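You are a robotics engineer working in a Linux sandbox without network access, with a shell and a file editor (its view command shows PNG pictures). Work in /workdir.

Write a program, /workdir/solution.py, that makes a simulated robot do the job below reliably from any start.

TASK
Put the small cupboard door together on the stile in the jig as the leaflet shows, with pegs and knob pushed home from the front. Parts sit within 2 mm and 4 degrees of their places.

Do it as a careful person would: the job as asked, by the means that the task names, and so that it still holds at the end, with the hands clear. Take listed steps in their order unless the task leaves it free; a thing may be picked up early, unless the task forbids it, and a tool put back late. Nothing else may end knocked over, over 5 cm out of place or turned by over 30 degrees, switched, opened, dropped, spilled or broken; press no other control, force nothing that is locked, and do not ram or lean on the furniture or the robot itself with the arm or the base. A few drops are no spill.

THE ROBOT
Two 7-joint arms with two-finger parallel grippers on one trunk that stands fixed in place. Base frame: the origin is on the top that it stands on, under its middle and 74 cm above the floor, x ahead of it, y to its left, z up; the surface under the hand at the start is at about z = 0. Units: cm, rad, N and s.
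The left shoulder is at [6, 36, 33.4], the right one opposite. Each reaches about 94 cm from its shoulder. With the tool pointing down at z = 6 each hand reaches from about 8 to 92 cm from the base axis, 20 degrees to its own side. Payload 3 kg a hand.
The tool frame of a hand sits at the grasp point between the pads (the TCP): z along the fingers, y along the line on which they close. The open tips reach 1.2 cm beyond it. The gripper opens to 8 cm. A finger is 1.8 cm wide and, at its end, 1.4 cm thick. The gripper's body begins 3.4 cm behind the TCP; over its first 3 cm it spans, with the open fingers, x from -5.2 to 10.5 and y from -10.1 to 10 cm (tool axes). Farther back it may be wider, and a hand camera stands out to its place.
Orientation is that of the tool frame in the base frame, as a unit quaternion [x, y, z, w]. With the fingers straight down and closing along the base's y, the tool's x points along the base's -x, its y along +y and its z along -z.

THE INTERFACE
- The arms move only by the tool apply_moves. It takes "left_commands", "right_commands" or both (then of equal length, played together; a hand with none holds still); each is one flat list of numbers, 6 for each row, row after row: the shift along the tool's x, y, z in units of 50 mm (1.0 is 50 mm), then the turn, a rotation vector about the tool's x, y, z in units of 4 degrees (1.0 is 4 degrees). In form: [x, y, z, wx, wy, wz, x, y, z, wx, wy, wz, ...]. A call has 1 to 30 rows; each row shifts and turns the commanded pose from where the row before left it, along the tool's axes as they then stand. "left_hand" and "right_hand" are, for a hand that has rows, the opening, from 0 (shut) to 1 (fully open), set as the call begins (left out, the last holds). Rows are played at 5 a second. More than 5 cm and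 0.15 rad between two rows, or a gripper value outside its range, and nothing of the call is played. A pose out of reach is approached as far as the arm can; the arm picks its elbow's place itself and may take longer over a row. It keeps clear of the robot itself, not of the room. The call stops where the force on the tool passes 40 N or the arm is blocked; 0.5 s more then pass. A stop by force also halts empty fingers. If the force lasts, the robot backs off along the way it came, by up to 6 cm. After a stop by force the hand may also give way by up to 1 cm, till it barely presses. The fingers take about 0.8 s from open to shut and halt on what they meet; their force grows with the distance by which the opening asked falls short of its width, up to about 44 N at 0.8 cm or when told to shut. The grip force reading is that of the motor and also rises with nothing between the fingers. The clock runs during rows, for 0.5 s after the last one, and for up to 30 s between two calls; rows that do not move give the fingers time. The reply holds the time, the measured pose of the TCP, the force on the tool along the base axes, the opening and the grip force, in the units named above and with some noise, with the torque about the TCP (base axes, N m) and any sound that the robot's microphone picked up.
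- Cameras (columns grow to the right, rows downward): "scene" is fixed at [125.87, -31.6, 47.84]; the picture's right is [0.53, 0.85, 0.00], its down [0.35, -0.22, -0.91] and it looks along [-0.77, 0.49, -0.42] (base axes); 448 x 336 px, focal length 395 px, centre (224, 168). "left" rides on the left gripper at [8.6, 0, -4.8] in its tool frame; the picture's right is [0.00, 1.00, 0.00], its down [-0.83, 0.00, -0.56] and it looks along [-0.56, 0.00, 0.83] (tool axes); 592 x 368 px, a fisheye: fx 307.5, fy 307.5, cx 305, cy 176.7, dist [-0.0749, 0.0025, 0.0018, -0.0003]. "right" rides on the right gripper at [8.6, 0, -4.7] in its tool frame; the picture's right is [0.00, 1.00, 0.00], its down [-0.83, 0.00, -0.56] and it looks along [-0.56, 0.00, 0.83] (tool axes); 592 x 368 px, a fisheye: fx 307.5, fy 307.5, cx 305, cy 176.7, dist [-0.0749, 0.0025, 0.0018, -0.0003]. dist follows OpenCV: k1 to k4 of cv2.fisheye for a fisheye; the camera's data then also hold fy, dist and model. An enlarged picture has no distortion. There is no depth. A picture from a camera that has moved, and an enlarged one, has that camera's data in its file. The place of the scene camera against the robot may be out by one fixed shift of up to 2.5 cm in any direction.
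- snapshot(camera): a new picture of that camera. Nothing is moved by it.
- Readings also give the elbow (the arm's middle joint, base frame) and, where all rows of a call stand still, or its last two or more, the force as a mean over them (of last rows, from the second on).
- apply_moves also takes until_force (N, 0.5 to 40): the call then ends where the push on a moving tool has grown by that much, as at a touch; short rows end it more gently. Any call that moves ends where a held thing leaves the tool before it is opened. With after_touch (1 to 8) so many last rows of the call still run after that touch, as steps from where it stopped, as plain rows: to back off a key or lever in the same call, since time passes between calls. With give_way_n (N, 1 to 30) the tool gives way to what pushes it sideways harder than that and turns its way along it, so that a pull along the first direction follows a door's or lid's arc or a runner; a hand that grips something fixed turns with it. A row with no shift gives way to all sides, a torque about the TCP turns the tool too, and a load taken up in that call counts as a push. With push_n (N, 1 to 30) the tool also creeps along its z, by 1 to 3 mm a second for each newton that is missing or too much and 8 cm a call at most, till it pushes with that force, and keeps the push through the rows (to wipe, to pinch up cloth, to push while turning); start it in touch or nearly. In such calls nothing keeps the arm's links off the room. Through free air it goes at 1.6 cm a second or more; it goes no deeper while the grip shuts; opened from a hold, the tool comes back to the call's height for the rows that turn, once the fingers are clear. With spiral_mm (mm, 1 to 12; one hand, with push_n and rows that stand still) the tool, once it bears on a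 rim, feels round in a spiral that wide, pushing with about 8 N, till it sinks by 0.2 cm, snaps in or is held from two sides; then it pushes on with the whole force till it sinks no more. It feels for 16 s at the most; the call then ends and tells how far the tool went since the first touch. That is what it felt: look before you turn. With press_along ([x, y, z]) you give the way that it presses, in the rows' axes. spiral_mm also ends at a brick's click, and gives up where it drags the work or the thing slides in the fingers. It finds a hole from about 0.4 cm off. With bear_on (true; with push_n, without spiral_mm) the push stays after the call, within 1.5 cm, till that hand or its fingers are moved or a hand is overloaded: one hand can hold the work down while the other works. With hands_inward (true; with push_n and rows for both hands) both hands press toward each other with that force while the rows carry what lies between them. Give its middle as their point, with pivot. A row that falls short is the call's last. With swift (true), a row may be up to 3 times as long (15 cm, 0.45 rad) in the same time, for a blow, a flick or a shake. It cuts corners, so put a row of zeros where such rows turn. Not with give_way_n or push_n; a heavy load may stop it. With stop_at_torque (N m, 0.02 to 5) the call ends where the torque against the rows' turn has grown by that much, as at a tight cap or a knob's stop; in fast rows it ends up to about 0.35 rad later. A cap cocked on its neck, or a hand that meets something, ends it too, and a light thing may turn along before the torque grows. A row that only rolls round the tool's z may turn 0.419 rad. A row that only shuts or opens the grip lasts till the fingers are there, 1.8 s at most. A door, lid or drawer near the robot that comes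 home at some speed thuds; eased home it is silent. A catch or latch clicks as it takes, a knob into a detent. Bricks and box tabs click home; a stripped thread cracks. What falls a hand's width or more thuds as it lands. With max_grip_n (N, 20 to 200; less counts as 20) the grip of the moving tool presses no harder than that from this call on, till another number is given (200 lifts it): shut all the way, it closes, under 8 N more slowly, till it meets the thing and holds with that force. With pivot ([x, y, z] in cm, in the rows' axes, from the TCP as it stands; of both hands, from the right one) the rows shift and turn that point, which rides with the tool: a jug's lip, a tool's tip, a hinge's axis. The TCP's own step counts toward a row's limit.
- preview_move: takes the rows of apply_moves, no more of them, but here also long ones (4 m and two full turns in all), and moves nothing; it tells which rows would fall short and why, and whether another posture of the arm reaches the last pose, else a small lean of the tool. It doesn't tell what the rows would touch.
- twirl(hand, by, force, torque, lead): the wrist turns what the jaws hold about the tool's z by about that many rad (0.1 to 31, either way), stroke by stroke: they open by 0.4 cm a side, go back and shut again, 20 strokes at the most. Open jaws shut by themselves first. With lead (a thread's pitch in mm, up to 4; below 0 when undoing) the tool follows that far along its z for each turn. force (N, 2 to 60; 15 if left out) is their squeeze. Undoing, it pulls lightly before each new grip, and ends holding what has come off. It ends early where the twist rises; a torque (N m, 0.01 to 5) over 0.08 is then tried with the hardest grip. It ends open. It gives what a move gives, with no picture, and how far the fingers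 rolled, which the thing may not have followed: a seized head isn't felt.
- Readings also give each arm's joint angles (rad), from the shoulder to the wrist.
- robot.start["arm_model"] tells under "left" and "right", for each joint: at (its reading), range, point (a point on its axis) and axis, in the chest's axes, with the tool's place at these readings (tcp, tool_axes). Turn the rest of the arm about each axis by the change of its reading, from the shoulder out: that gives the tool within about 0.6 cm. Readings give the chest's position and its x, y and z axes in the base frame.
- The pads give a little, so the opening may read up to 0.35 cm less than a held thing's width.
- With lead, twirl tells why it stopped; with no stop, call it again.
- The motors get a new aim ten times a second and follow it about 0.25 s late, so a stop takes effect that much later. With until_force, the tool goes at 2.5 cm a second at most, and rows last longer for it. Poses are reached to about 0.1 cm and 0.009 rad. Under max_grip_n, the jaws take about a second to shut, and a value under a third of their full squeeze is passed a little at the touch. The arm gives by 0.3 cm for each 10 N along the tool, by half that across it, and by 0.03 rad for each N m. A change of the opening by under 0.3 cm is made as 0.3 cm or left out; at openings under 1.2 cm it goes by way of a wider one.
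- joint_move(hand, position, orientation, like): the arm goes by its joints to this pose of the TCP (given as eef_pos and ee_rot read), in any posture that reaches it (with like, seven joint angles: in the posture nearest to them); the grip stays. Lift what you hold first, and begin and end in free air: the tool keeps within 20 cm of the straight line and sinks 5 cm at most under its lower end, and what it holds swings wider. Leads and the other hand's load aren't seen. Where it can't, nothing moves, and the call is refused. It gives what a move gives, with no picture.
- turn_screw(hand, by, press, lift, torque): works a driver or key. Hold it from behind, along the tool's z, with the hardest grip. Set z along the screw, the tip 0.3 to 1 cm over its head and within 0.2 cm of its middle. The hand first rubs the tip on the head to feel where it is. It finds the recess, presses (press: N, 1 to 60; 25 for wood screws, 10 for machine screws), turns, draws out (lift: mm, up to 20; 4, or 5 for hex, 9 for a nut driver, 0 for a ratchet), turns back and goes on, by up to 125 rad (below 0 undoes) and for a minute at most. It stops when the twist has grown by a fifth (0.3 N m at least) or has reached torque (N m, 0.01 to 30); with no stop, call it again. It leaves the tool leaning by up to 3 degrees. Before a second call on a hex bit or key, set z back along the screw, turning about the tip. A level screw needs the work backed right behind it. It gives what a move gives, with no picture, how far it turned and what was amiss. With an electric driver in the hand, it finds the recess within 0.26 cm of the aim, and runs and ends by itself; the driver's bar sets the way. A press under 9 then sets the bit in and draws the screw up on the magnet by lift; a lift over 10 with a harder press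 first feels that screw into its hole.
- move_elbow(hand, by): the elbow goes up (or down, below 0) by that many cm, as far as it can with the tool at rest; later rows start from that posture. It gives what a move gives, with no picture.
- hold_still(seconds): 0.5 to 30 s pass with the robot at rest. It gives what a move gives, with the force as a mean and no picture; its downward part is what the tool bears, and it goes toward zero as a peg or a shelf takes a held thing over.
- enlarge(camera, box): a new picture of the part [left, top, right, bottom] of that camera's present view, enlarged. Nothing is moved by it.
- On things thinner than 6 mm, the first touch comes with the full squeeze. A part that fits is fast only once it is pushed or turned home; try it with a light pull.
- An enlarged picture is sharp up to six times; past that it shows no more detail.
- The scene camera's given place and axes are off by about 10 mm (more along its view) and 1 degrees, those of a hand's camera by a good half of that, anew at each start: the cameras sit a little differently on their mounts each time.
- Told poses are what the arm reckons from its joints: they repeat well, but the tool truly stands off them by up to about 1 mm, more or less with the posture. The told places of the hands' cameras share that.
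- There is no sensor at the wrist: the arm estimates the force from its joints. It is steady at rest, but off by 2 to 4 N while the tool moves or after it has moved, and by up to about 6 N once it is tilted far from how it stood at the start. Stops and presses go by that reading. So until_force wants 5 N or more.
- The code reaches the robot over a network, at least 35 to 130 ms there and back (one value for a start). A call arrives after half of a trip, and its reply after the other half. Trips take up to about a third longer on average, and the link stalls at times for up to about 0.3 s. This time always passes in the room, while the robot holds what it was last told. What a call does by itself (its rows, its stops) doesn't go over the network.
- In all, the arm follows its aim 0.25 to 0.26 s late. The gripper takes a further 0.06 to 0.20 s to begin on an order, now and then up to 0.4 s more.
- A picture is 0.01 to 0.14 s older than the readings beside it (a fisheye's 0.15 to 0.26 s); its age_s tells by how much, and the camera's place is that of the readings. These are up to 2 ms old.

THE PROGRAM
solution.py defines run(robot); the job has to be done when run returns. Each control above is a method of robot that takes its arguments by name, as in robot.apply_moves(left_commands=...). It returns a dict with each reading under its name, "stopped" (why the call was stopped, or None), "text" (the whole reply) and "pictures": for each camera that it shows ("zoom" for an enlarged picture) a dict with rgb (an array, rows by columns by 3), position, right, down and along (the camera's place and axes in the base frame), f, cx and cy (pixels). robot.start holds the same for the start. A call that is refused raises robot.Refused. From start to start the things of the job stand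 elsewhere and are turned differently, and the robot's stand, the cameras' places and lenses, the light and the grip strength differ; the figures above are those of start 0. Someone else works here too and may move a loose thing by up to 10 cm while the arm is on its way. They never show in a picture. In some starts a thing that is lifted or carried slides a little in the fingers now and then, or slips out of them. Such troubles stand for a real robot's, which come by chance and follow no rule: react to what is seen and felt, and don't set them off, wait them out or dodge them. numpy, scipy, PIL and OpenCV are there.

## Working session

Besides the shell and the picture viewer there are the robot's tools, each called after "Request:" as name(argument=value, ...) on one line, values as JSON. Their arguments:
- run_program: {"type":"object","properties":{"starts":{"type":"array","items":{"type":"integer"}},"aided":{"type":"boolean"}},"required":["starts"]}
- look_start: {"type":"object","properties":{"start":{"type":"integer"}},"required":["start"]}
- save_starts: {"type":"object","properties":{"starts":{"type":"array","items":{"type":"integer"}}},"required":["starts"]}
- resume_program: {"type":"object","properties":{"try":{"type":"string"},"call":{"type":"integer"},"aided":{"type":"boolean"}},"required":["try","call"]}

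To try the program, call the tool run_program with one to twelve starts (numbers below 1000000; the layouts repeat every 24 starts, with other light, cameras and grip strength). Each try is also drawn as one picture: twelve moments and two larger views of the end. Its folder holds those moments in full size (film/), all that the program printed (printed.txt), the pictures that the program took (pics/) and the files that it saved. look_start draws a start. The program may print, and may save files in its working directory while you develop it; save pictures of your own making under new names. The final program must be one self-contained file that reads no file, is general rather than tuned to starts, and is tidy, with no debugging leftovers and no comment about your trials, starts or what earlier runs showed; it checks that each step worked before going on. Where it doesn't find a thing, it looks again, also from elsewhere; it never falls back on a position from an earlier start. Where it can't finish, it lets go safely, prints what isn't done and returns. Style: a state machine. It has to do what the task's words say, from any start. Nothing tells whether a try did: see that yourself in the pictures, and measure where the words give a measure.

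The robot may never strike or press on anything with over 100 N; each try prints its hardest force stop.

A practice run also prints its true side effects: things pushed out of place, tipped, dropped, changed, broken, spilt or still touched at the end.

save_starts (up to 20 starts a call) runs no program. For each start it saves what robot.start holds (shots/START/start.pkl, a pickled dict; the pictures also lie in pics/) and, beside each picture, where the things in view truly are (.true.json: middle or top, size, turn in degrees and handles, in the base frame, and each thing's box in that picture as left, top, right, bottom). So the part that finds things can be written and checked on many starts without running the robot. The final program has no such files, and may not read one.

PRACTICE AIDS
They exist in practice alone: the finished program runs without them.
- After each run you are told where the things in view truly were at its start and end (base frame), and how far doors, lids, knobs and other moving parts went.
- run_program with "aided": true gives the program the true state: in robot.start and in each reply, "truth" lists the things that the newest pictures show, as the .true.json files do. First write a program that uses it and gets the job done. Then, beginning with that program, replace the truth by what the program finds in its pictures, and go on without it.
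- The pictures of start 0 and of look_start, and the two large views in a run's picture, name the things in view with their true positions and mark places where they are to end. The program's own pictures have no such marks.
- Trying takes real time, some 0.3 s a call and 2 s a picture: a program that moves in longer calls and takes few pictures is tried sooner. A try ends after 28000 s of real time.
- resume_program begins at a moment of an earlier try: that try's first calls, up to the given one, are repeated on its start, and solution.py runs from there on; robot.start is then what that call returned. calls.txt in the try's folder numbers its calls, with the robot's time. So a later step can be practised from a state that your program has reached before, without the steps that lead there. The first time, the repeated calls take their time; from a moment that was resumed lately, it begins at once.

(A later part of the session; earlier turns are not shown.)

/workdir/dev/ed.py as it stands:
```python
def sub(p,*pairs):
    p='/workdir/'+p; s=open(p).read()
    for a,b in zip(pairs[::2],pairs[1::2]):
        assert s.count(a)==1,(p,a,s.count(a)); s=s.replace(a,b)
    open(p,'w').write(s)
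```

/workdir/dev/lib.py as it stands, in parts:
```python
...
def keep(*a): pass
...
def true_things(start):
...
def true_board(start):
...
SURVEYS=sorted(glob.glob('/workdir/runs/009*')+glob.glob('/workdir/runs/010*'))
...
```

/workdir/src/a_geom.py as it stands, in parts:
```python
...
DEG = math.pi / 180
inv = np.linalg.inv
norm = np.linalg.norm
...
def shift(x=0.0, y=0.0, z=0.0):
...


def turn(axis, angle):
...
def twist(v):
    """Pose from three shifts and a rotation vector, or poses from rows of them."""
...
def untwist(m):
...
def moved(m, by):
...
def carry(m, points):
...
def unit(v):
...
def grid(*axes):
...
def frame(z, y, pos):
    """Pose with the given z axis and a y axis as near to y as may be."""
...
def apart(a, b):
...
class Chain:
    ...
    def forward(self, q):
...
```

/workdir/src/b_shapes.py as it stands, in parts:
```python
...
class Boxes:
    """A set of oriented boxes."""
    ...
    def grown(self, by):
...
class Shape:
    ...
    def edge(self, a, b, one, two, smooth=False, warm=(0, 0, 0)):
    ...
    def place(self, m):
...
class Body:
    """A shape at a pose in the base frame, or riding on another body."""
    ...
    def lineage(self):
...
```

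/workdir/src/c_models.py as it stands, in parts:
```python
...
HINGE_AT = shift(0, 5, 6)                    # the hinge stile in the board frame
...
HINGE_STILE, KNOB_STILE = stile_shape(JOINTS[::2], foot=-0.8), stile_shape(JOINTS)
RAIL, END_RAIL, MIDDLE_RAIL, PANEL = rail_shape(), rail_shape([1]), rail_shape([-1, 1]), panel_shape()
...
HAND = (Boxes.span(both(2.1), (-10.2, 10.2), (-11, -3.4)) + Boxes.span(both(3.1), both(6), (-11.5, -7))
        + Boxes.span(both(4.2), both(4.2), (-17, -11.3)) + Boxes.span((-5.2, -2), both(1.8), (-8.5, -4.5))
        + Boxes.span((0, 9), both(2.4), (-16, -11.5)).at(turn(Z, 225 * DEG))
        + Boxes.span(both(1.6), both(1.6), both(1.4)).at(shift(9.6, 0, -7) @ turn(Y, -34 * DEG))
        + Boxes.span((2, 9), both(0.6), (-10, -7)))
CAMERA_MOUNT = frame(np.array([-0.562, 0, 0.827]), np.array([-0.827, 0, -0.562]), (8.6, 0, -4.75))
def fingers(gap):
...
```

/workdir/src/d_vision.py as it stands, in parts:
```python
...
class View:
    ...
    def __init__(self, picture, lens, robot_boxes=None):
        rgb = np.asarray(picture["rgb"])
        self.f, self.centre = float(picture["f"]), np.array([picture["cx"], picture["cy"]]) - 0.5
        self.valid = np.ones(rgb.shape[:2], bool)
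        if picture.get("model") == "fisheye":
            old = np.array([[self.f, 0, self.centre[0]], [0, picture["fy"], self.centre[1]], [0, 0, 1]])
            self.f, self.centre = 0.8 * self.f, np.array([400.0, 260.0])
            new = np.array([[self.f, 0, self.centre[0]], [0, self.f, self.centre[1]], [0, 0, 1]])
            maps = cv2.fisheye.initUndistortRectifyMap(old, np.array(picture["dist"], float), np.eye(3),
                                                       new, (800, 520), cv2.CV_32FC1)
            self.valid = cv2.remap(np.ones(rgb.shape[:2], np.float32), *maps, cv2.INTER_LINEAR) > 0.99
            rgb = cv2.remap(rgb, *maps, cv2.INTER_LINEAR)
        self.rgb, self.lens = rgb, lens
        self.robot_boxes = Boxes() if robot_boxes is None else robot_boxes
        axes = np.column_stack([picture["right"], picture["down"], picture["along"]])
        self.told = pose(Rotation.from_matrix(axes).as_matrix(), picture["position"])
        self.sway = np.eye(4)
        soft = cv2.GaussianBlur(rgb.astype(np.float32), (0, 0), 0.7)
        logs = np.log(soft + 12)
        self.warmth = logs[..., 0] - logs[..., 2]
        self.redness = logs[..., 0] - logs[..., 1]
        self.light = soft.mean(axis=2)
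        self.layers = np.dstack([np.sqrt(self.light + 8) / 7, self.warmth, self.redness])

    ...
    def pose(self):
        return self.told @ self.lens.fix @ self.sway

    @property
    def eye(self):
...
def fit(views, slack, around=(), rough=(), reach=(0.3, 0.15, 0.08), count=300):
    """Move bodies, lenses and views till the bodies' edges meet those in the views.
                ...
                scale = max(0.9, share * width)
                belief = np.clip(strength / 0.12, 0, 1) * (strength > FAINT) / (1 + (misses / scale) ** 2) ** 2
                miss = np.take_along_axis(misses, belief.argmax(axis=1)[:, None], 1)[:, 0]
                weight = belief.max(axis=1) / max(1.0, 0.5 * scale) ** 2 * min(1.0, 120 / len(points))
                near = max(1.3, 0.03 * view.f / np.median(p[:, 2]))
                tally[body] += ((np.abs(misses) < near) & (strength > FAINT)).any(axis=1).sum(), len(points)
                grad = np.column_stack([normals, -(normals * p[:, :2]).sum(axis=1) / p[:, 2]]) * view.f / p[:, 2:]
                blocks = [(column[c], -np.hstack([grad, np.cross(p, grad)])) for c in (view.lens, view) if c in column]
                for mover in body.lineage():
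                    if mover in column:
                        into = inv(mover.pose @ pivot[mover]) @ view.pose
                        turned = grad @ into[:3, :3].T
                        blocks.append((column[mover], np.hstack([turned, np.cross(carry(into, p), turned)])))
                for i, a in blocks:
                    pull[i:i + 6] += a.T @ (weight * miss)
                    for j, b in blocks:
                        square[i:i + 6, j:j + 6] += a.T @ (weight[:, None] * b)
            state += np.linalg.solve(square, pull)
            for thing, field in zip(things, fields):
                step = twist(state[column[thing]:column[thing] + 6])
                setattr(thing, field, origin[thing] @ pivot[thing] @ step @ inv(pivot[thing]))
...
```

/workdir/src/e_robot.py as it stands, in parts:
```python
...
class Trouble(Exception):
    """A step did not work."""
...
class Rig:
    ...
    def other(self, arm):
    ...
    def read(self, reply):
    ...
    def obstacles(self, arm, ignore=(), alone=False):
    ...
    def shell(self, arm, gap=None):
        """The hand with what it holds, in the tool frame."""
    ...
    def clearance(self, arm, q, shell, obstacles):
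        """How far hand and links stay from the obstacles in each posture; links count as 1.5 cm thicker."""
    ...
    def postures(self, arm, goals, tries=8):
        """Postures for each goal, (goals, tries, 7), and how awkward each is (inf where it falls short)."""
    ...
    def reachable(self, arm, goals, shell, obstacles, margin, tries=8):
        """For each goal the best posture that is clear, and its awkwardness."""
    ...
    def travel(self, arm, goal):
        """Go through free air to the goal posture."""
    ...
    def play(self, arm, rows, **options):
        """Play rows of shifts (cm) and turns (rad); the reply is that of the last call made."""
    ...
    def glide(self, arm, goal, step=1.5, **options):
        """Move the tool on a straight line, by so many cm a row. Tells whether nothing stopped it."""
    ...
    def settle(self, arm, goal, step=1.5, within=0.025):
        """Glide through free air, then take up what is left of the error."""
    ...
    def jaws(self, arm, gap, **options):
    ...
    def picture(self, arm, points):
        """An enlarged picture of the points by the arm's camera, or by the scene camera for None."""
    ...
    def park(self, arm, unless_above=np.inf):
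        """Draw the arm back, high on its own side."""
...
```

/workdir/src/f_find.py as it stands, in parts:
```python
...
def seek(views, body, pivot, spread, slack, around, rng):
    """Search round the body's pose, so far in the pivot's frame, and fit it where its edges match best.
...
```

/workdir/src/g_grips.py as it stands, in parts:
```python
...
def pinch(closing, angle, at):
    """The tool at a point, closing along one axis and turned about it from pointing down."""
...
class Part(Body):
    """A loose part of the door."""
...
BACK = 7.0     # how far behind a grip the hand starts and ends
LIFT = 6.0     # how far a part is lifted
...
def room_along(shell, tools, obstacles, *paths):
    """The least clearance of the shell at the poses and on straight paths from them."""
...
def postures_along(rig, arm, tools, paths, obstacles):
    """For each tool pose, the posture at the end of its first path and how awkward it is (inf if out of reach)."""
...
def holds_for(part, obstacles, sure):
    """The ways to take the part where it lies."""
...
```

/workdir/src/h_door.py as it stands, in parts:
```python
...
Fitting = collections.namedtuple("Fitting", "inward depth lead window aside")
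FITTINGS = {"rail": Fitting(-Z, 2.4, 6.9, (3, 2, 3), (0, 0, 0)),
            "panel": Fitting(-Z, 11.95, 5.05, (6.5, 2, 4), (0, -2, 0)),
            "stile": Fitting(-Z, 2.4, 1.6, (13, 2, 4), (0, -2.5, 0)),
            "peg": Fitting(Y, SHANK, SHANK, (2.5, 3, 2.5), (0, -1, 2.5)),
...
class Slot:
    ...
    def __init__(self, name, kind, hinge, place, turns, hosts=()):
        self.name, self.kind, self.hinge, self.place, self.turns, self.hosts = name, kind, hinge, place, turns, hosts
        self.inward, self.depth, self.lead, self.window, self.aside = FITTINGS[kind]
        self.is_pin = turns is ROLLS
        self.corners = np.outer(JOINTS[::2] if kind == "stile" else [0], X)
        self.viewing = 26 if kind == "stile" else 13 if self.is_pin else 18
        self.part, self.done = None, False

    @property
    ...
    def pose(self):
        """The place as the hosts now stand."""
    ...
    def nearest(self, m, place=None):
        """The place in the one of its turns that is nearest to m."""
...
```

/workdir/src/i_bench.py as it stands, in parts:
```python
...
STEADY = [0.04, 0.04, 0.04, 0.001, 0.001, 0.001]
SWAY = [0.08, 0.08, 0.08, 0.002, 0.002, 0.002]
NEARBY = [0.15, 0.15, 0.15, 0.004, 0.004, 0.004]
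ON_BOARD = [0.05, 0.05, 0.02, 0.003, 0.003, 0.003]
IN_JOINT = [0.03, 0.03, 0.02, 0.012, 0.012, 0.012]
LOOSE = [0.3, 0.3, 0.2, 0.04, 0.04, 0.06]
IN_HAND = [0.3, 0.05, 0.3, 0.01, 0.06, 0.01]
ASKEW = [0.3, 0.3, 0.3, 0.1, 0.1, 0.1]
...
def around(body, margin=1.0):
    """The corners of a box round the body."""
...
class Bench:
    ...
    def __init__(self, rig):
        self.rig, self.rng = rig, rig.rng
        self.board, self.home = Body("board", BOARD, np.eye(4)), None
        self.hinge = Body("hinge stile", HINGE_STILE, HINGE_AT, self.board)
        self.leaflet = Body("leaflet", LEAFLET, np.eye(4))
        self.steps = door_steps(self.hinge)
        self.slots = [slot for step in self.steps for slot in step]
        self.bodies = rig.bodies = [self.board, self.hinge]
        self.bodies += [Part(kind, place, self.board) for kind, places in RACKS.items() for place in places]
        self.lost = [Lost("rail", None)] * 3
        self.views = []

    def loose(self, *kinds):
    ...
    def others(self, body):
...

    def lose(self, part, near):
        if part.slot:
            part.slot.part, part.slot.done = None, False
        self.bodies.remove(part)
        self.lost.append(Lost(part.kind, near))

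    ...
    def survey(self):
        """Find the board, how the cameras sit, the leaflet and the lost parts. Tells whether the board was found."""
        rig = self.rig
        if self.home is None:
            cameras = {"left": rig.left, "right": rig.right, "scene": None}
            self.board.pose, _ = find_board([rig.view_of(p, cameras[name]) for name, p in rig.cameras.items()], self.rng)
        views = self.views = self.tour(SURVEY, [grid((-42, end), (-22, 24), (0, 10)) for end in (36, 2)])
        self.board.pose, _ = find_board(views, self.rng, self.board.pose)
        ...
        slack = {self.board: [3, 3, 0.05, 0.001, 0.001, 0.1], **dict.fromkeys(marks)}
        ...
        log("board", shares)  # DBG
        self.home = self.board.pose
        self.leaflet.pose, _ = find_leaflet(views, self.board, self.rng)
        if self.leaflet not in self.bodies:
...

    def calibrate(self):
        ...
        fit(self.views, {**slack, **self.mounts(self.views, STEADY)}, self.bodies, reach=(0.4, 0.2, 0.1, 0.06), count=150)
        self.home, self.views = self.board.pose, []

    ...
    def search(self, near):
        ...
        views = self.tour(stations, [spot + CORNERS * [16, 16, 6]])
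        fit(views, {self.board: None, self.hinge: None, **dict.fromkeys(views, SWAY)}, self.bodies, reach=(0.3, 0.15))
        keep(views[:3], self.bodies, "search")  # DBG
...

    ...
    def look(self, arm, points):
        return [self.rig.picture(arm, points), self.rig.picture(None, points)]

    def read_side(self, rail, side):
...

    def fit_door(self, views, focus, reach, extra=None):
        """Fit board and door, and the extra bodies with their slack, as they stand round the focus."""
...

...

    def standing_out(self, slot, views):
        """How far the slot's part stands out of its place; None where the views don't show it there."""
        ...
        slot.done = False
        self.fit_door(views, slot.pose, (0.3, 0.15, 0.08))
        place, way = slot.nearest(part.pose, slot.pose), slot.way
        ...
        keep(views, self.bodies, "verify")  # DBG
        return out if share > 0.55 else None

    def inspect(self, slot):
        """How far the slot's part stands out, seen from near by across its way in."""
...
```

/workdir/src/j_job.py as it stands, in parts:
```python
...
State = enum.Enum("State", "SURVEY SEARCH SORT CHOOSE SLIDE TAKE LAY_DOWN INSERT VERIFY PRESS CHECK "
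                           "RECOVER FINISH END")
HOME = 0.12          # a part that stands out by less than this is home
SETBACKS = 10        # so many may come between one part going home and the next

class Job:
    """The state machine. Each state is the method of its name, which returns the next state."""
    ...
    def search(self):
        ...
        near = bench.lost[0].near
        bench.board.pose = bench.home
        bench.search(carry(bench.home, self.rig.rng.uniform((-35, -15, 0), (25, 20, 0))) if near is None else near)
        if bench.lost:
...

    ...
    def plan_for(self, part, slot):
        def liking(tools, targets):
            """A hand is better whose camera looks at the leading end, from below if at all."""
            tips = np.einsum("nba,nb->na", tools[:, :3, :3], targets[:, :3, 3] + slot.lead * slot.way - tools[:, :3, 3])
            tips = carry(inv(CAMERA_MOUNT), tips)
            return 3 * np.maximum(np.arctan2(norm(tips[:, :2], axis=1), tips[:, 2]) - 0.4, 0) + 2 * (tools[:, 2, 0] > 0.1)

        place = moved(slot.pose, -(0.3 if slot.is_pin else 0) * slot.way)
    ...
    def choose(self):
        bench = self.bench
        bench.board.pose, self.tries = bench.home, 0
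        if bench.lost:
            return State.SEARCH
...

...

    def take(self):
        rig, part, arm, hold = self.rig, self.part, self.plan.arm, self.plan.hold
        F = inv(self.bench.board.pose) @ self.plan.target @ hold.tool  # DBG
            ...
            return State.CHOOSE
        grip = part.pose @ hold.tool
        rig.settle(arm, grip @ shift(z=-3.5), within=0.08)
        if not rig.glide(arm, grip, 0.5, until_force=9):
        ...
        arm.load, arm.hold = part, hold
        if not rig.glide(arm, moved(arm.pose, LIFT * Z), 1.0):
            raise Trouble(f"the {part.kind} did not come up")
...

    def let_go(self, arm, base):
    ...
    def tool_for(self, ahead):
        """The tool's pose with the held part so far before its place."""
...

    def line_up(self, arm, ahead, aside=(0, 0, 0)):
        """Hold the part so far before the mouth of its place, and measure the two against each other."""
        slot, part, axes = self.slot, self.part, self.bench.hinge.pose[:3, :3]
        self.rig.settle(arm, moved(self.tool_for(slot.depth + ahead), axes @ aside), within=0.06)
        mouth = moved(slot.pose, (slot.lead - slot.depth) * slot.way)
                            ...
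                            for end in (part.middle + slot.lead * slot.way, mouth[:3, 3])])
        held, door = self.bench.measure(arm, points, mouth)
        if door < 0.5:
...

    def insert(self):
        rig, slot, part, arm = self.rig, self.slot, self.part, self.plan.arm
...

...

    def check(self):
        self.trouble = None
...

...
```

View /workdir/dev/m.png

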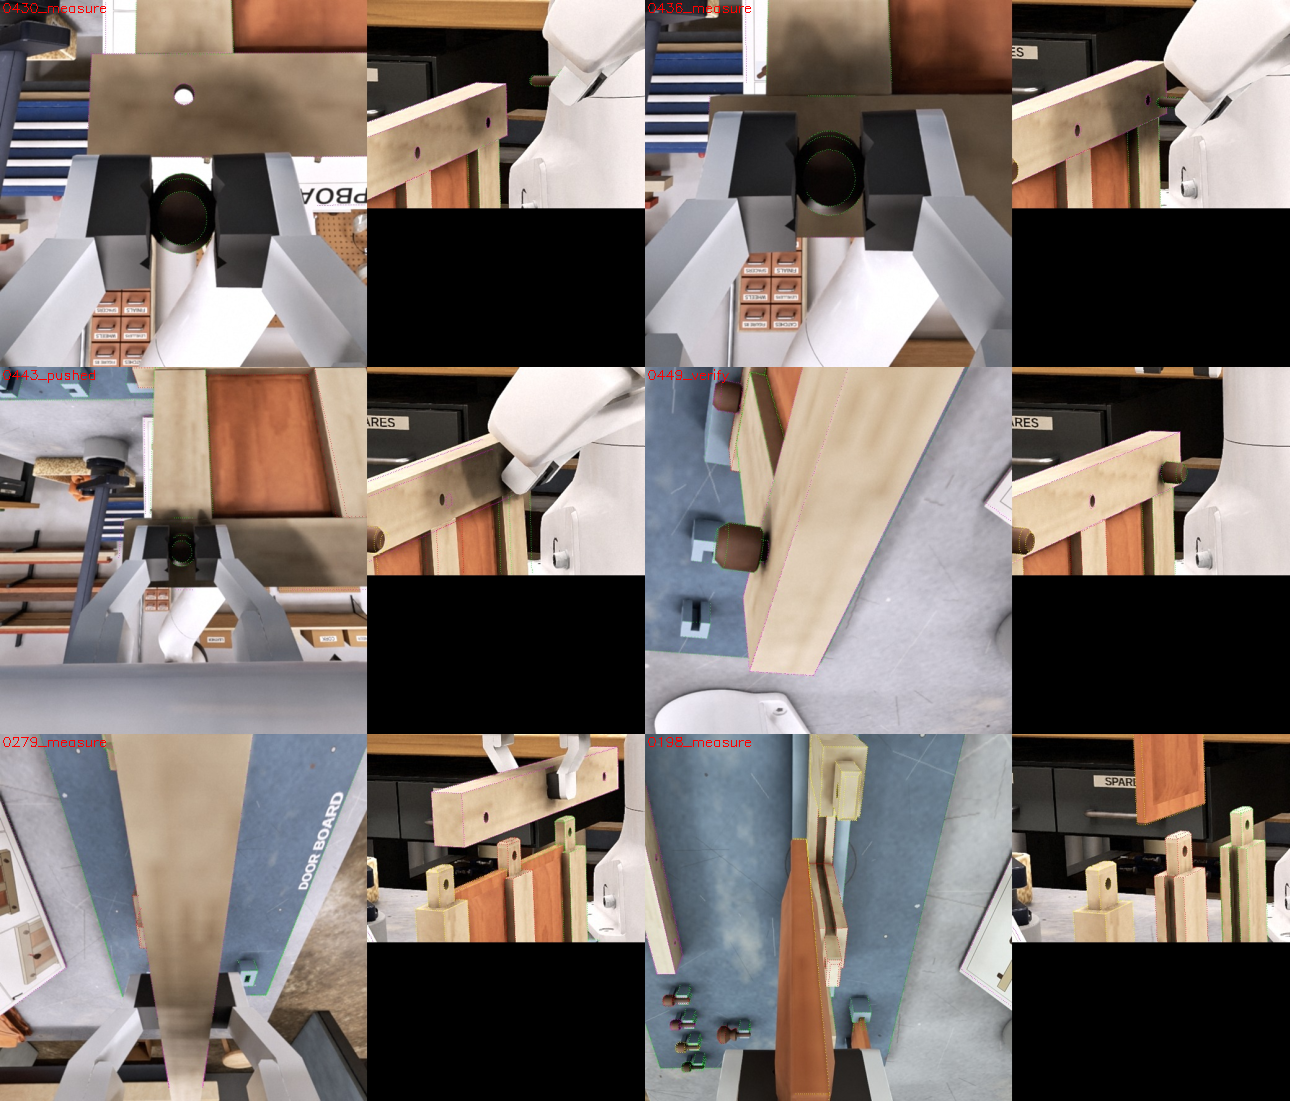

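```bash
cd /workdir; python3 - <<'E'
exec(open('/workdir/dev/ed.py').read())
sub('src/d_vision.py',
'''        self.sway = np.eye(4)
''','''        self.sway, self.base = np.eye(4), None
''',
'''        return self.told @ self.lens.fix @ self.sway
''','''        m = self.told @ self.lens.fix @ self.sway
        return m if self.base is None else self.base.pose @ m

    def ride(self, base, home):
        """From now on keep to the body as it was seen at its home pose."""
        self.base, self.told = base, inv(home) @ self.told
        return self
''',
'''                for mover in body.lineage():
                    if mover in column:
''','''                for mover, sign in [(b, 1) for b in body.lineage()] + [(view.base, -1)]:
                    if mover in column:
''',
'''np.hstack([turned, np.cross(carry(into, p), turned)])))''','''sign * np.hstack([turned, np.cross(carry(into, p), turned)])))''')
s=open('src/d_vision.py').read()+'''

def overall(shares):
    """The share of all edge points of a fit that lie on an edge."""
    return sum(share * count for share, count in shares) / max(1, sum(count for _, count in shares))
'''
open('src/d_vision.py','w').write(s)
s=open('src/i_bench.py').read()
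a=s.index('    def fit_door('); b=s.index('    def standing_out(')
s=s[:a]+'''    def fit_door(self, views, focus, reach, extra=None, slack=NEARBY):
        """Fit board and door, and the extra bodies with their slack, as they stand round the focus."""
        slack = {self.board: (focus, slack), self.hinge: ON_BOARD, views[1]: SWAY}
        for slot in self.slots:
            if slot.done and not slot.is_pin:
                slot.part.place = slot.nearest(slot.part.place)
                slack[slot.part] = (self.hinge.pose @ shift(slot.place[0, 3]), IN_JOINT)
        return fit(views, {**slack, **(extra or {})}, self.bodies, reach=reach)

    def align(self, views, focus):
        """Fit board and door afresh, from several starts across the hand camera's view. Gives the share that matches."""
        self.reset()
        door = [self.hinge] + [slot.part for slot in self.slots if slot.done and not slot.is_pin]
        fit(views[1:], {self.board: None, **dict.fromkeys(door), views[1]: NEARBY}, self.bodies, reach=(0.4, 0.2, 0.1), count=150)
        trials = []
        for step in sorted(0.22 * grid((0, -1, 1), (0, -1, 1)), key=norm):
            self.board.pose = moved(self.home, views[0].pose[:3, :2] @ step)
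            shares = fit(views[:1], {self.board: (focus, NEARBY), **dict.fromkeys(door)}, self.bodies,
                         reach=(0.2, 0.1, 0.06), count=120)
            drift = norm(carry(self.board.pose @ inv(self.home), focus[:3, 3]) - focus[:3, 3])
            trials.append((overall(shares.values()) - 0.2 * drift, self.board.pose))
            if trials[-1][0] > 0.87:
                break
        self.board.pose = max(trials, key=lambda trial: trial[0])[1]
        shares = self.fit_door(views, focus, (0.12, 0.08))
        log("align", [round(t[0], 2) for t in trials], round(overall(shares.values()), 2), carry(inv(self.home) @ self.board.pose @ inv(self.home), focus[:3, 3]) - carry(inv(self.home), focus[:3, 3]))  # DBG
        return overall(shares.values())

    def refit(self, part, arm, far=1.2, angle=0.15):
        """Look at a loose part and fit it anew, so far from where it was. Tells whether it is there."""
        views, before = self.look(arm, around(part, far + 1)), part.place
        self.align(views, shift(*part.middle))
        share = seek(views, part, shift(*part.middle), [far, far, 0.2, 0.03, 0.03, angle], LOOSE, self.bodies, self.rng)
        if share > 0.5:
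            share = self.fit_door(views, shift(*part.middle), (0.15, 0.1, 0.06), {part: LOOSE})[part][0]
        keep(views, self.bodies, "refit")  # DBG
        if share < 0.6:
            part.place = before
        return share >= 0.6

    def measure(self, arm, points, focus, afresh=True):
        """Fit the held part and the door together. Gives the shares of the part's and the door's edges that match."""
        part, views = arm.load, self.look(arm, points)
        slack = IN_HAND if arm.hold.sure else ASKEW
        before = self.board.place  # DBG
        if afresh:
            self.align(views, focus)
        if afresh or fit(views, {part: None}, self.bodies, reach=(0.1,))[part][0] < 0.6:
            if arm.hold.sure:
                part.place = twist(untwist(part.place @ arm.hold.tool) * [1, 0, 1, 0, 1, 0]) @ inv(arm.hold.tool)
            seek(views, part, arm.pose, np.array(slack) * [4, 2, 4, 4, 6, 1], slack, self.bodies, self.rng)
        firm = 1 if afresh else 0.25
        shares = self.fit_door(views, focus, (0.12, 0.08, 0.05), {part: (arm.pose, firm * np.array(slack))},
                               firm * np.array(NEARBY))
        held, _ = shares.pop(part)
        log("measure", part.kind, round(held, 2), "door", round(overall(shares.values()), 2), "hand", untwist(part.place @ arm.hold.tool), "" if afresh else untwist(inv(before) @ self.board.place)[:3])  # DBG
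        keep(views, self.bodies, "measure")  # DBG
        return held, overall(shares.values())

'''+s[b:]
open('src/i_bench.py','w').write(s)
sub('src/i_bench.py',
"self.fit_door(views, slot.pose, (0.3, 0.15, 0.08))","self.align(views, slot.pose)",
"return out if share > 0.55 else None","return out if share > 0.45 else None",
'''        return [self.rig.picture(arm, points), self.rig.picture(None, points)]
''','''        """Enlarged pictures of the points by the arm's camera and the scene camera."""
        return [self.rig.picture(arm, points), self.rig.picture(None, points).ride(self.board, self.home)]
''',
'''    def lose(self, part, near):
''','''    def reset(self):
        """Put board and door back as the survey found them."""
        self.board.pose, self.hinge.place = self.home, self.hinge_home
        for slot in self.slots:
            if slot.done:
                slot.part.place = slot.nearest(slot.part.place)

    def lose(self, part, near):
''',
'''        self.hinge = Body("hinge stile", HINGE_STILE, HINGE_AT, self.board)
''','''        self.hinge, self.hinge_home = Body("hinge stile", HINGE_STILE, HINGE_AT, self.board), HINGE_AT
''',
"        self.home = self.board.pose\n","        self.home, self.hinge_home = self.board.pose, self.hinge.place\n",
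"self.home, self.views = self.board.pose, []","self.home, self.hinge_home, self.views = self.board.pose, self.hinge.place, []",
"SWAY = [0.08, 0.08, 0.08, 0.002, 0.002, 0.002]","SWAY = [0.05, 0.05, 0.05, 0.001, 0.001, 0.001]",
"**dict.fromkeys(views, SWAY)}","**dict.fromkeys(views, NEARBY)}")
sub('src/h_door.py','(13, 2, 4), (0, -2.5, 0))','(13, 2, 4), (0, -5, 0))','(3, 2, 3), (0, 0, 0))','(4.5, 2, 3.5), (0, 0, 1))',
'''        self.part, self.done = None, False
''','''        self.pinched = self.is_pin and bool(hosts)     # nothing backs the door up there
        self.part, self.plan, self.done, self.presses = None, None, False, 0
''')
sub('src/j_job.py',
'''            """A hand is better whose camera looks at the leading end, from below if at all."""
''','''            """A hand is better whose camera looks down, at the leading end, and into the place."""
''',
'''            tips = carry(inv(CAMERA_MOUNT), tips)
            return 3 * np.maximum(np.arctan2(norm(tips[:, :2], axis=1), tips[:, 2]) - 0.4, 0) + 2 * (tools[:, 2, 0] > 0.1)
''','''            sight = unit(carry(inv(CAMERA_MOUNT), tips))
            into = np.einsum("nab,nb->na", (tools @ CAMERA_MOUNT)[:, :3, :3], sight) @ slot.way
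            return (3 * np.maximum(np.arccos(sight[:, 2]) - 0.4, 0) + 5 * np.maximum(0.5 - into, 0)
                    + 2 * (tools[:, 2, 0] > 0.5))
''',
"        bench.board.pose = bench.home\n        bench.search","        bench.reset()\n        bench.search",
"        bench.board.pose, self.tries = bench.home, 0\n","        bench.reset()\n        self.tries = 0\n",
"def line_up(self, arm, ahead, aside=(0, 0, 0)):","def line_up(self, arm, ahead, afresh):",
"moved(self.tool_for(slot.depth + ahead), axes @ aside), within=0.06)","moved(self.tool_for(slot.depth + ahead), afresh * axes @ slot.aside), within=0.06)",
"self.bench.measure(arm, points, mouth)","self.bench.measure(arm, points, mouth, afresh)")
s=open('src/j_job.py').read()
a=s.index('    def insert(self):'); b=s.index('    def check(self):')
s=s[:a]+'''    def push(self, arm, aim, force, step=0.3):
        """Push the held part on till so much is left or the force is reached. Gives what is left."""
        slot, part = self.slot, self.part
        self.rig.glide(arm, self.tool_for(aim), step, until_force=force)
        if arm.gap < arm.hold.width - 0.4:
            raise Trouble(f"the {part.kind} left the fingers")
        left = (self.tool_for(0)[:3, 3] - arm.middle) @ slot.way
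        log("pushed", force, "left", round(left, 3), arm.force @ self.bench.hinge.pose[:3, :3], untwist(inv(self.tool_for(left)) @ arm.pose))  # DBG
        return left

    def feel_in(self, arm):
        """Let the held part, which bears on a rim, feel round for its way in."""
        reply = self.rig.play(arm, np.zeros((3, 6)), push_n=10, spiral_mm=3.5,
                              press_along=(self.slot.way @ arm.pose[:3, :3]).tolist())
        log("spiral", reply["text"].split("\\n")[-1][:200])  # DBG
        off = arm.middle - self.tool_for(0)[:3, 3]
        self.bench.board.pose = moved(self.bench.board.pose, off - (off @ self.slot.way) * self.slot.way)

    def drive_home(self, arm):
        """Push the held part in, harder only once it has entered, and let go of it."""
        slot, part = self.slot, self.part
        if slot.pinched:
            left = self.push(arm, 0.1, 7)
        else:
            left = self.push(arm, -0.4, 10)
            if left > 0.3 and self.tries:
                self.feel_in(arm)
                left = self.push(arm, -0.4, 10)
            for force in (20, 30):
                entered = left < (slot.depth - 0.45 if part.kind != "panel" else 0.3)
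                if entered and (left > 0.08 or slot.is_pin and force == 20):
                    left = self.push(arm, -0.1 - 0.03 * force, force, 0.15)
        if left > (1.0 if slot.is_pin else 0.3):
            raise Trouble(f"the {part.kind} does not go in")
        slot.part, slot.plan, part.slot = part, self.plan, slot
        self.let_go(arm, self.bench.hinge)
        return State.PRESS if slot.pinched else State.VERIFY

    def insert(self):
        rig, slot, part, arm = self.rig, self.slot, self.part, self.plan.arm
        if apart(arm.pose, self.tool_for(slot.depth + 2))[0] > 3:
            rig.travel(arm, self.plan.q_place)
        self.bench.reset()
        self.line_up(arm, 2.0, True)
        self.line_up(arm, 0.6, False)
        rig.settle(arm, self.tool_for(slot.depth + 0.4))
        if part.kind == "panel":
            if self.push(arm, slot.depth - 2.0, 10) > slot.depth - 1.7:
                raise Trouble("the panel does not pass between the tenons")
            rig.settle(arm, self.tool_for(slot.depth - 2.0))
        return self.drive_home(arm)

    def verify(self):
        slot, bench = self.slot, self.bench
        out = bench.inspect(slot)
        if out is None:
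            bench.lose(slot.part, slot.part.middle)
            raise Trouble(f"the {slot.name} is not in its place")
        if out > (HOME if slot.presses < 2 else TOLERANCE):
            return State.PRESS
        slot.done, self.setbacks = True, 0
        return State.CHOOSE

    def press(self):
        """Bring home a part that stands out: pinch it against its stile, or take hold and push again."""
        rig, slot, part = self.rig, self.slot, self.slot.part
        slot.presses += 1
        if slot.presses > 5:
            self.trouble = Trouble(f"the {slot.name} does not go home")
            return State.FINISH
        if slot.pinched:
            return self.pinch_home()
        self.part, self.plan = part, slot.plan
        arm, hold = self.plan.arm, self.plan.hold
        rig.park(rig.other(arm))
        rig.jaws(arm, hold.width + 0.9)
        rig.travel(arm, self.plan.q_place)
        if self.bench.standing_out(slot, self.bench.look(arm, around(part, 2.0))) is None:
            return State.VERIFY
        target = inv(self.bench.home) @ self.plan.target
        part.pose = moved(self.bench.board.pose @ target, part.middle - (self.bench.board.pose @ target)[:3, 3])
        self.grasp(arm, part, hold, -3 * slot.way)
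        slot.part = part.slot = None
        return self.drive_home(arm)

    def pinch_home(self):
        rig, slot, part = self.rig, self.slot, self.slot.part
        head = -part.shape.edges[:, 0, 1].min()
        width = head + 2.0

        def tool(lean, side):
            return slot.pose @ shift(0, 2 - width / 2, 0) @ turn(X, math.pi * (slot.place[2, 2] < 0)) @ pinch(side * Y, lean, (0, 0, 0))

        self.bench.reset()
        ways = list(itertools.product((0, -0.3, 0.3), (-1, 1)))
        tools, plans = np.array([tool(*way) for way in ways]), []
        for arm in rig.arms:
            q, costs = postures_along(rig, arm, tools, [-BACK * tools[:, :3, 2]], rig.obstacles(arm, alone=True))
            plans += [(cost + abs(way[0]), arm, posture, way) for cost, posture, way in zip(costs, q, ways)]
        cost, arm, q, way = min(plans, key=lambda plan: plan[0])
        if not np.isfinite(cost):
            raise Trouble(f"no hand reaches over the {slot.name}")
        rig.park(rig.other(arm))
        rig.jaws(arm, width + 3.4)
        rig.travel(arm, q)
        if self.bench.standing_out(slot, self.bench.look(arm, around(part, 2.5))) is not None:
            rig.settle(arm, tool(*way) @ shift(z=-4), within=0.08)
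            if not rig.glide(arm, tool(*way), 0.5, until_force=9):
                raise Trouble(f"the hand met something over the {slot.name}")
            rig.settle(arm, tool(*way), 0.5, within=0.06)
            rig.jaws(arm, 0)
            rig.read(rig.robot.hold_still(seconds=0.7))
            log("pinched", arm.name, arm.gap, width, arm.force @ self.bench.hinge.pose[:3, :3])  # DBG
            rig.jaws(arm, width + 2.0)
            rig.glide(arm, arm.pose @ shift(z=-BACK))
        return State.VERIFY

'''+s[b:]
a=s.index('        grip = part.pose @ hold.tool\n'); b=s.index('        if not rig.glide(arm, moved(arm.pose, LIFT * Z), 1.0):')
s=s[:a]+'''        part.rest = part.place
        self.grasp(arm, part, hold, -3.5 * (part.pose @ hold.tool)[:3, 2])
'''+s[b:]
s=s.replace('''    def take(self):
''','''    def grasp(self, arm, part, hold, before):
        """Go from so far before the grip to it, and shut the fingers on the part."""
        rig, grip = self.rig, part.pose @ hold.tool
        rig.settle(arm, moved(grip, before), within=0.08)
        if not rig.glide(arm, grip, 0.5, until_force=9):
            raise Trouble(f"the hand met something on its way to the {part.kind}")
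        rig.settle(arm, grip, 0.5, within=0.06)
        rig.jaws(arm, 0)
        log("shut", arm.gap, hold.width, arm.force)  # DBG
        if abs(arm.gap + 0.08 - hold.width) > (0.25 if hold.sure else 0.45):
            raise Trouble(f"the fingers missed the {part.kind}")
        part.base, part.place = arm, inv(hold.tool)
        arm.load, arm.hold = part, hold

    def take(self):
''').replace('''SETBACKS = 10 ''','''TOLERANCE = 0.19     # and by less than this, once more pushing brings nothing
SETBACKS = 10 ''')
open('src/j_job.py','w').write(s)
E
cat > dev/world.py <<'E'
exec(open('/workdir/dev/lib.py').read())
def true_rail(t):
    c=t['centre']; h=t['foot_top_z'][1]-t['foot_top_z'][0]; R=turn(Z,t['yaw']*DEG)
    if t['tilt']==0: return shift(*c)@R
    if abs(h-2)<.3: return shift(*c)@R@turn(X,90*DEG)
    if abs(h-3.2)<.3: return shift(*c)@R@turn(Y,90*DEG)
def world(s):
    st=pickle.load(open(f'/workdir/shots/{s}/start.pkl','rb'))
    class R: start=st; Refused=KeyError
    job=Job(R); b=job.bench; B=b.home=b.board.pose=true_board(s); T=true_things(s)
    lf=[t for t in T if 'leaflet' in t['name']]
    L=shift(*lf[0]['centre'][:2],0)@turn(Z,lf[0]['yaw']*DEG)@shift(0,-9.65,0) if lf else B@shift(0,23,0)
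    for d in SURVEYS:
        if not lf and int(d.split('start')[1])%24==s and glob.glob(d+'/found.pkl'): L=pickle.load(open(d+'/found.pkl','rb'))[0]
    b.leaflet.pose=L; b.bodies.append(b.leaflet); b.lost=[]
    for t in T:
        if 'rail' in t['name']:
            m=true_rail(t)
            if m is None: m=[x for x in pickle.load(open('/workdir/runs/009_start17/found.pkl','rb'))[1:] if norm(x[:3,3]-t['centre'])<1][0]
            r=Part('rail',inv(B)@m,b.board); r.shape=MIDDLE_RAIL if 'middle' in t['name'] else END_RAIL; b.bodies.append(r)
    for arm in job.rig.arms:
        q,c=job.rig.reachable(arm,frame(-Z,Y,arm.chain.points[0]*[1,1.35,0]+[33,0,46]),job.rig.shell(arm),job.rig.room,.5,24); arm.q=q[0]; arm.pose=arm.chain.forward(q)[0]
    return job
E
cat > dev/t21.py <<'E'
import sys; A=sys.argv[1:]
exec(open('/workdir/dev/world.py').read())
def log(*a): pass
for s in map(int,A):
    job=world(s); b=job.bench; out=[]; t=time.process_time()
    for n in range(20):
        try: st=job.choose()
        except Trouble as e: out.append('!!'+str(e)); break
        if st is State.CHECK: break
        p=job.plan; part=job.part
        if st is State.SLIDE: out.append(f'slide{p.cost:.0f}'); part.pose=p.target
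        elif job.slot is None: out.append(f'lay{"" if p.hold.sure else "?"}{p.cost:.0f}'); part.pose=p.target
        else:
            out.append(f'{job.slot.name[:3]}{p.arm.name[0].upper()}{p.cost:.0f}'); job.slot.part=part; job.slot.done=True; part.base=b.hinge; part.place=job.slot.nearest(inv(b.hinge.pose)@p.target)
    print(s,' '.join(out),round(time.process_time()-t),flush=True)
E
export OMP_NUM_THREADS=1; (python3 dev/t21.py $(seq 0 11) > /tmp/a.txt 2>&1 &  python3 dev/t21.py $(seq 12 23) > /tmp/b.txt 2>&1; wait); cat /tmp/a.txt /tmp/b.txt
```

```text
0 lay?6 lay1 midL1 endR3 endR2 panR1 panR2 knoR0 pegL1 pegL1 pegL1 pegL1 knoL1 45
1 midL2 endL4 endR3 panL2 lay3 panL2 knoL0 pegL1 pegL1 pegL1 pegL1 knoR1 21
2 midL6 endL3 endL2 panR1 panR1 knoL0 pegL1 pegL1 pegL1 pegL1 knoL1 17
3 slide0 lay1 midR1 endL4 endL3 panR1 panR2 knoL0 pegL1 pegL1 pegL1 pegL1 knoL1 41
4 lay2 slide0 midR3 endL2 endL4 panR1 panR1 knoL0 pegL1 pegL1 pegL1 pegL1 knoL1 38
5 lay?5 midL2 endR3 endR2 panL2 lay3 lay2 lay3 panL2 knoL0 pegL1 pegL1 pegL1 pegL1 knoR1 28
6 lay?4 midR2 endR2 endL4 panR1 panR3 knoL0 pegL1 pegL1 pegL1 pegL1 knoL1 28
7 slide-0 midR3 endR1 endL4 panL2 lay2 lay2 lay3 panR2 knoL0 pegL1 pegL1 pegL1 pegL1 knoR1 32
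8 slide1 midR2 endR4 endR3 panL2 lay3 panL2 knoL0 pegL1 pegL1 pegL1 pegL2 knoR1 22
9 lay?4 midR3 endR3 endR4 panR2 lay2 lay3 panL2 knoR0 pegL1 pegL1 pegL1 pegL1 knoR1 33
10 midR3 endR2 endR5 panL2 lay2 lay2 lay2 lay2 lay2 panL4 knoL0 pegL1 pegL1 pegL1 pegL1 knoR1 24
11 slide1 midL1 endL3 endL3 panR1 panR1 knoL0 pegL1 pegL1 pegL1 pegL1 knoL1 28
12 midL2 endL2 endL4 panR1 !!no hand can get at the panel 16
13 midL3 endL1 endL3 panR1 !!no hand can get at the panel 16
14 midL3 slide2 endR3 endR2 panR1 lay2 !!no hand can get at the panel 24
15 slide1 midL4 endL3 endL3 panR1 !!no hand can get at the panel 27
16 midR1 endL4 endL3 panR1 !!no hand can get at the panel 13
17 lay?4 slide1 midR3 endR2 endR3 panL2 lay2 lay2 lay3 panR2 knoL0 pegL1 pegL1 pegL1 pegL1 knoR1 41
18 midR3 endL4 endL3 panR1 panR2 knoL0 pegL1 pegL1 pegL1 pegL1 knoL1 16
19 midR3 endL4 endR2 panR2 lay3 panL2 knoL0 pegL1 pegL1 pegL1 pegL1 knoR1 16
20 slide1 slide1 midL3 endL4 endL2 panR1 panR1 knoL0 pegL1 pegL1 pegL1 pegL1 knoL1 36
21 slide-2 lay1 midR1 endR1 endL4 panR1 lay2 !!no hand can get at the panel 47
22 slide0 midL3 endR2 endR3 panL2 lay2 lay2 lay3 panL2 knoL0 pegL1 pegL1 pegL1 pegL1 knoR1 33
23 midR2 endL3 endL3 panR1 !!no hand can get at the panel 11
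```

```bash
cd /workdir; cat > dev/t22.py <<'E'
import sys; A=sys.argv[1:]
exec(open('/workdir/dev/world.py').read())
for s in map(int,A):
    job=world(s); b=job.bench; rig=job.rig
    for slot,r in zip(b.slots,b.loose('rail')): slot.part=r; slot.done=True; r.base=b.hinge; r.place=slot.place
    P=b.loose('panel'); sl=b.slots[3]; sl.part=P[0]; P[0].base=b.hinge; P[0].place=sl.place
    part=P[1]; slot=b.slots[4]; obs=rig.room+b.others(part); H=holds_for(part,obs,True); print(s,part.middle,len(H))
    T=np.array([h.tool for h in H]); picks=part.pose@T; places=slot.pose@T
    print('room',room_along(HAND.grown(0.25)+fingers(2.2),places,obs,-BACK*places[:,:3,2],15*Z))
    for arm in rig.arms:
        print(arm.name,'pick',postures_along(rig,arm,picks,[-BACK*picks[:,:3,2],LIFT*Z],obs)[1],'place',postures_along(rig,arm,places,[15.4*Z,-BACK*places[:,:3,2]],obs)[1])
        q,c=rig.postures(arm,picks,12); print('  free',c.min(1), [round(float(rig.clearance(arm,q[k,c[k].argmin()],Boxes(),obs)[0]),1) for k in range(len(q))])
E
OMP_NUM_THREADS=1 python3 dev/t22.py 23 12 1
```

```text
23 [21.191 16.946  6.45 ] 5
room [-0.252 -0.973  0.45   0.45  -0.973]
left pick [inf inf inf inf inf] place [0.229 0.113 0.318 0.137 1.274]
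  free [  inf   inf 3.77    inf 3.471] [-4.8, 3.8, 4.2, 4.4, -0.8]
right pick [inf inf inf inf inf] place [0.206 0.224 0.183 0.329 0.196]
  free [0.118 0.174 0.017 0.77  0.107] [-1.8, -1.5, -4.3, -11.3, -5.9]
12 [21.191 16.946  6.45 ] 5
room [-0.252 -0.973  0.45   0.45  -0.973]
left pick [inf inf inf inf inf] place [0.229 0.113 0.319 0.137 1.275]
  free [  inf   inf 3.768   inf 3.47 ] [-4.8, 3.8, 4.2, 4.4, -0.9]
right pick [inf inf inf inf inf] place [0.206 0.224 0.183 0.329 0.196]
  free [0.119 0.173 0.017 0.772 0.107] [-1.8, -1.5, -4.3, -11.3, -5.9]
1 [21.191  9.846  6.45 ] 6
room [-0.252 -0.973  0.45   0.45  -0.973  0.53 ]
left pick [1.33  1.274   inf   inf   inf   inf] place [0.288 0.174 0.266 0.137 0.641 0.511]
  free [1.121 1.133   inf 3.937 2.381 2.479] [5.0, 5.0, -4.5, 1.6, 4.5, -4.6]
right pick [inf inf inf inf inf inf] place [0.226 0.219 0.177 0.225 0.208 1.686]
  free [0.162 0.142 0.006 0.985 0.125 1.482] [-1.5, -1.5, -4.4, -11.4, -5.8, -12.6]
```

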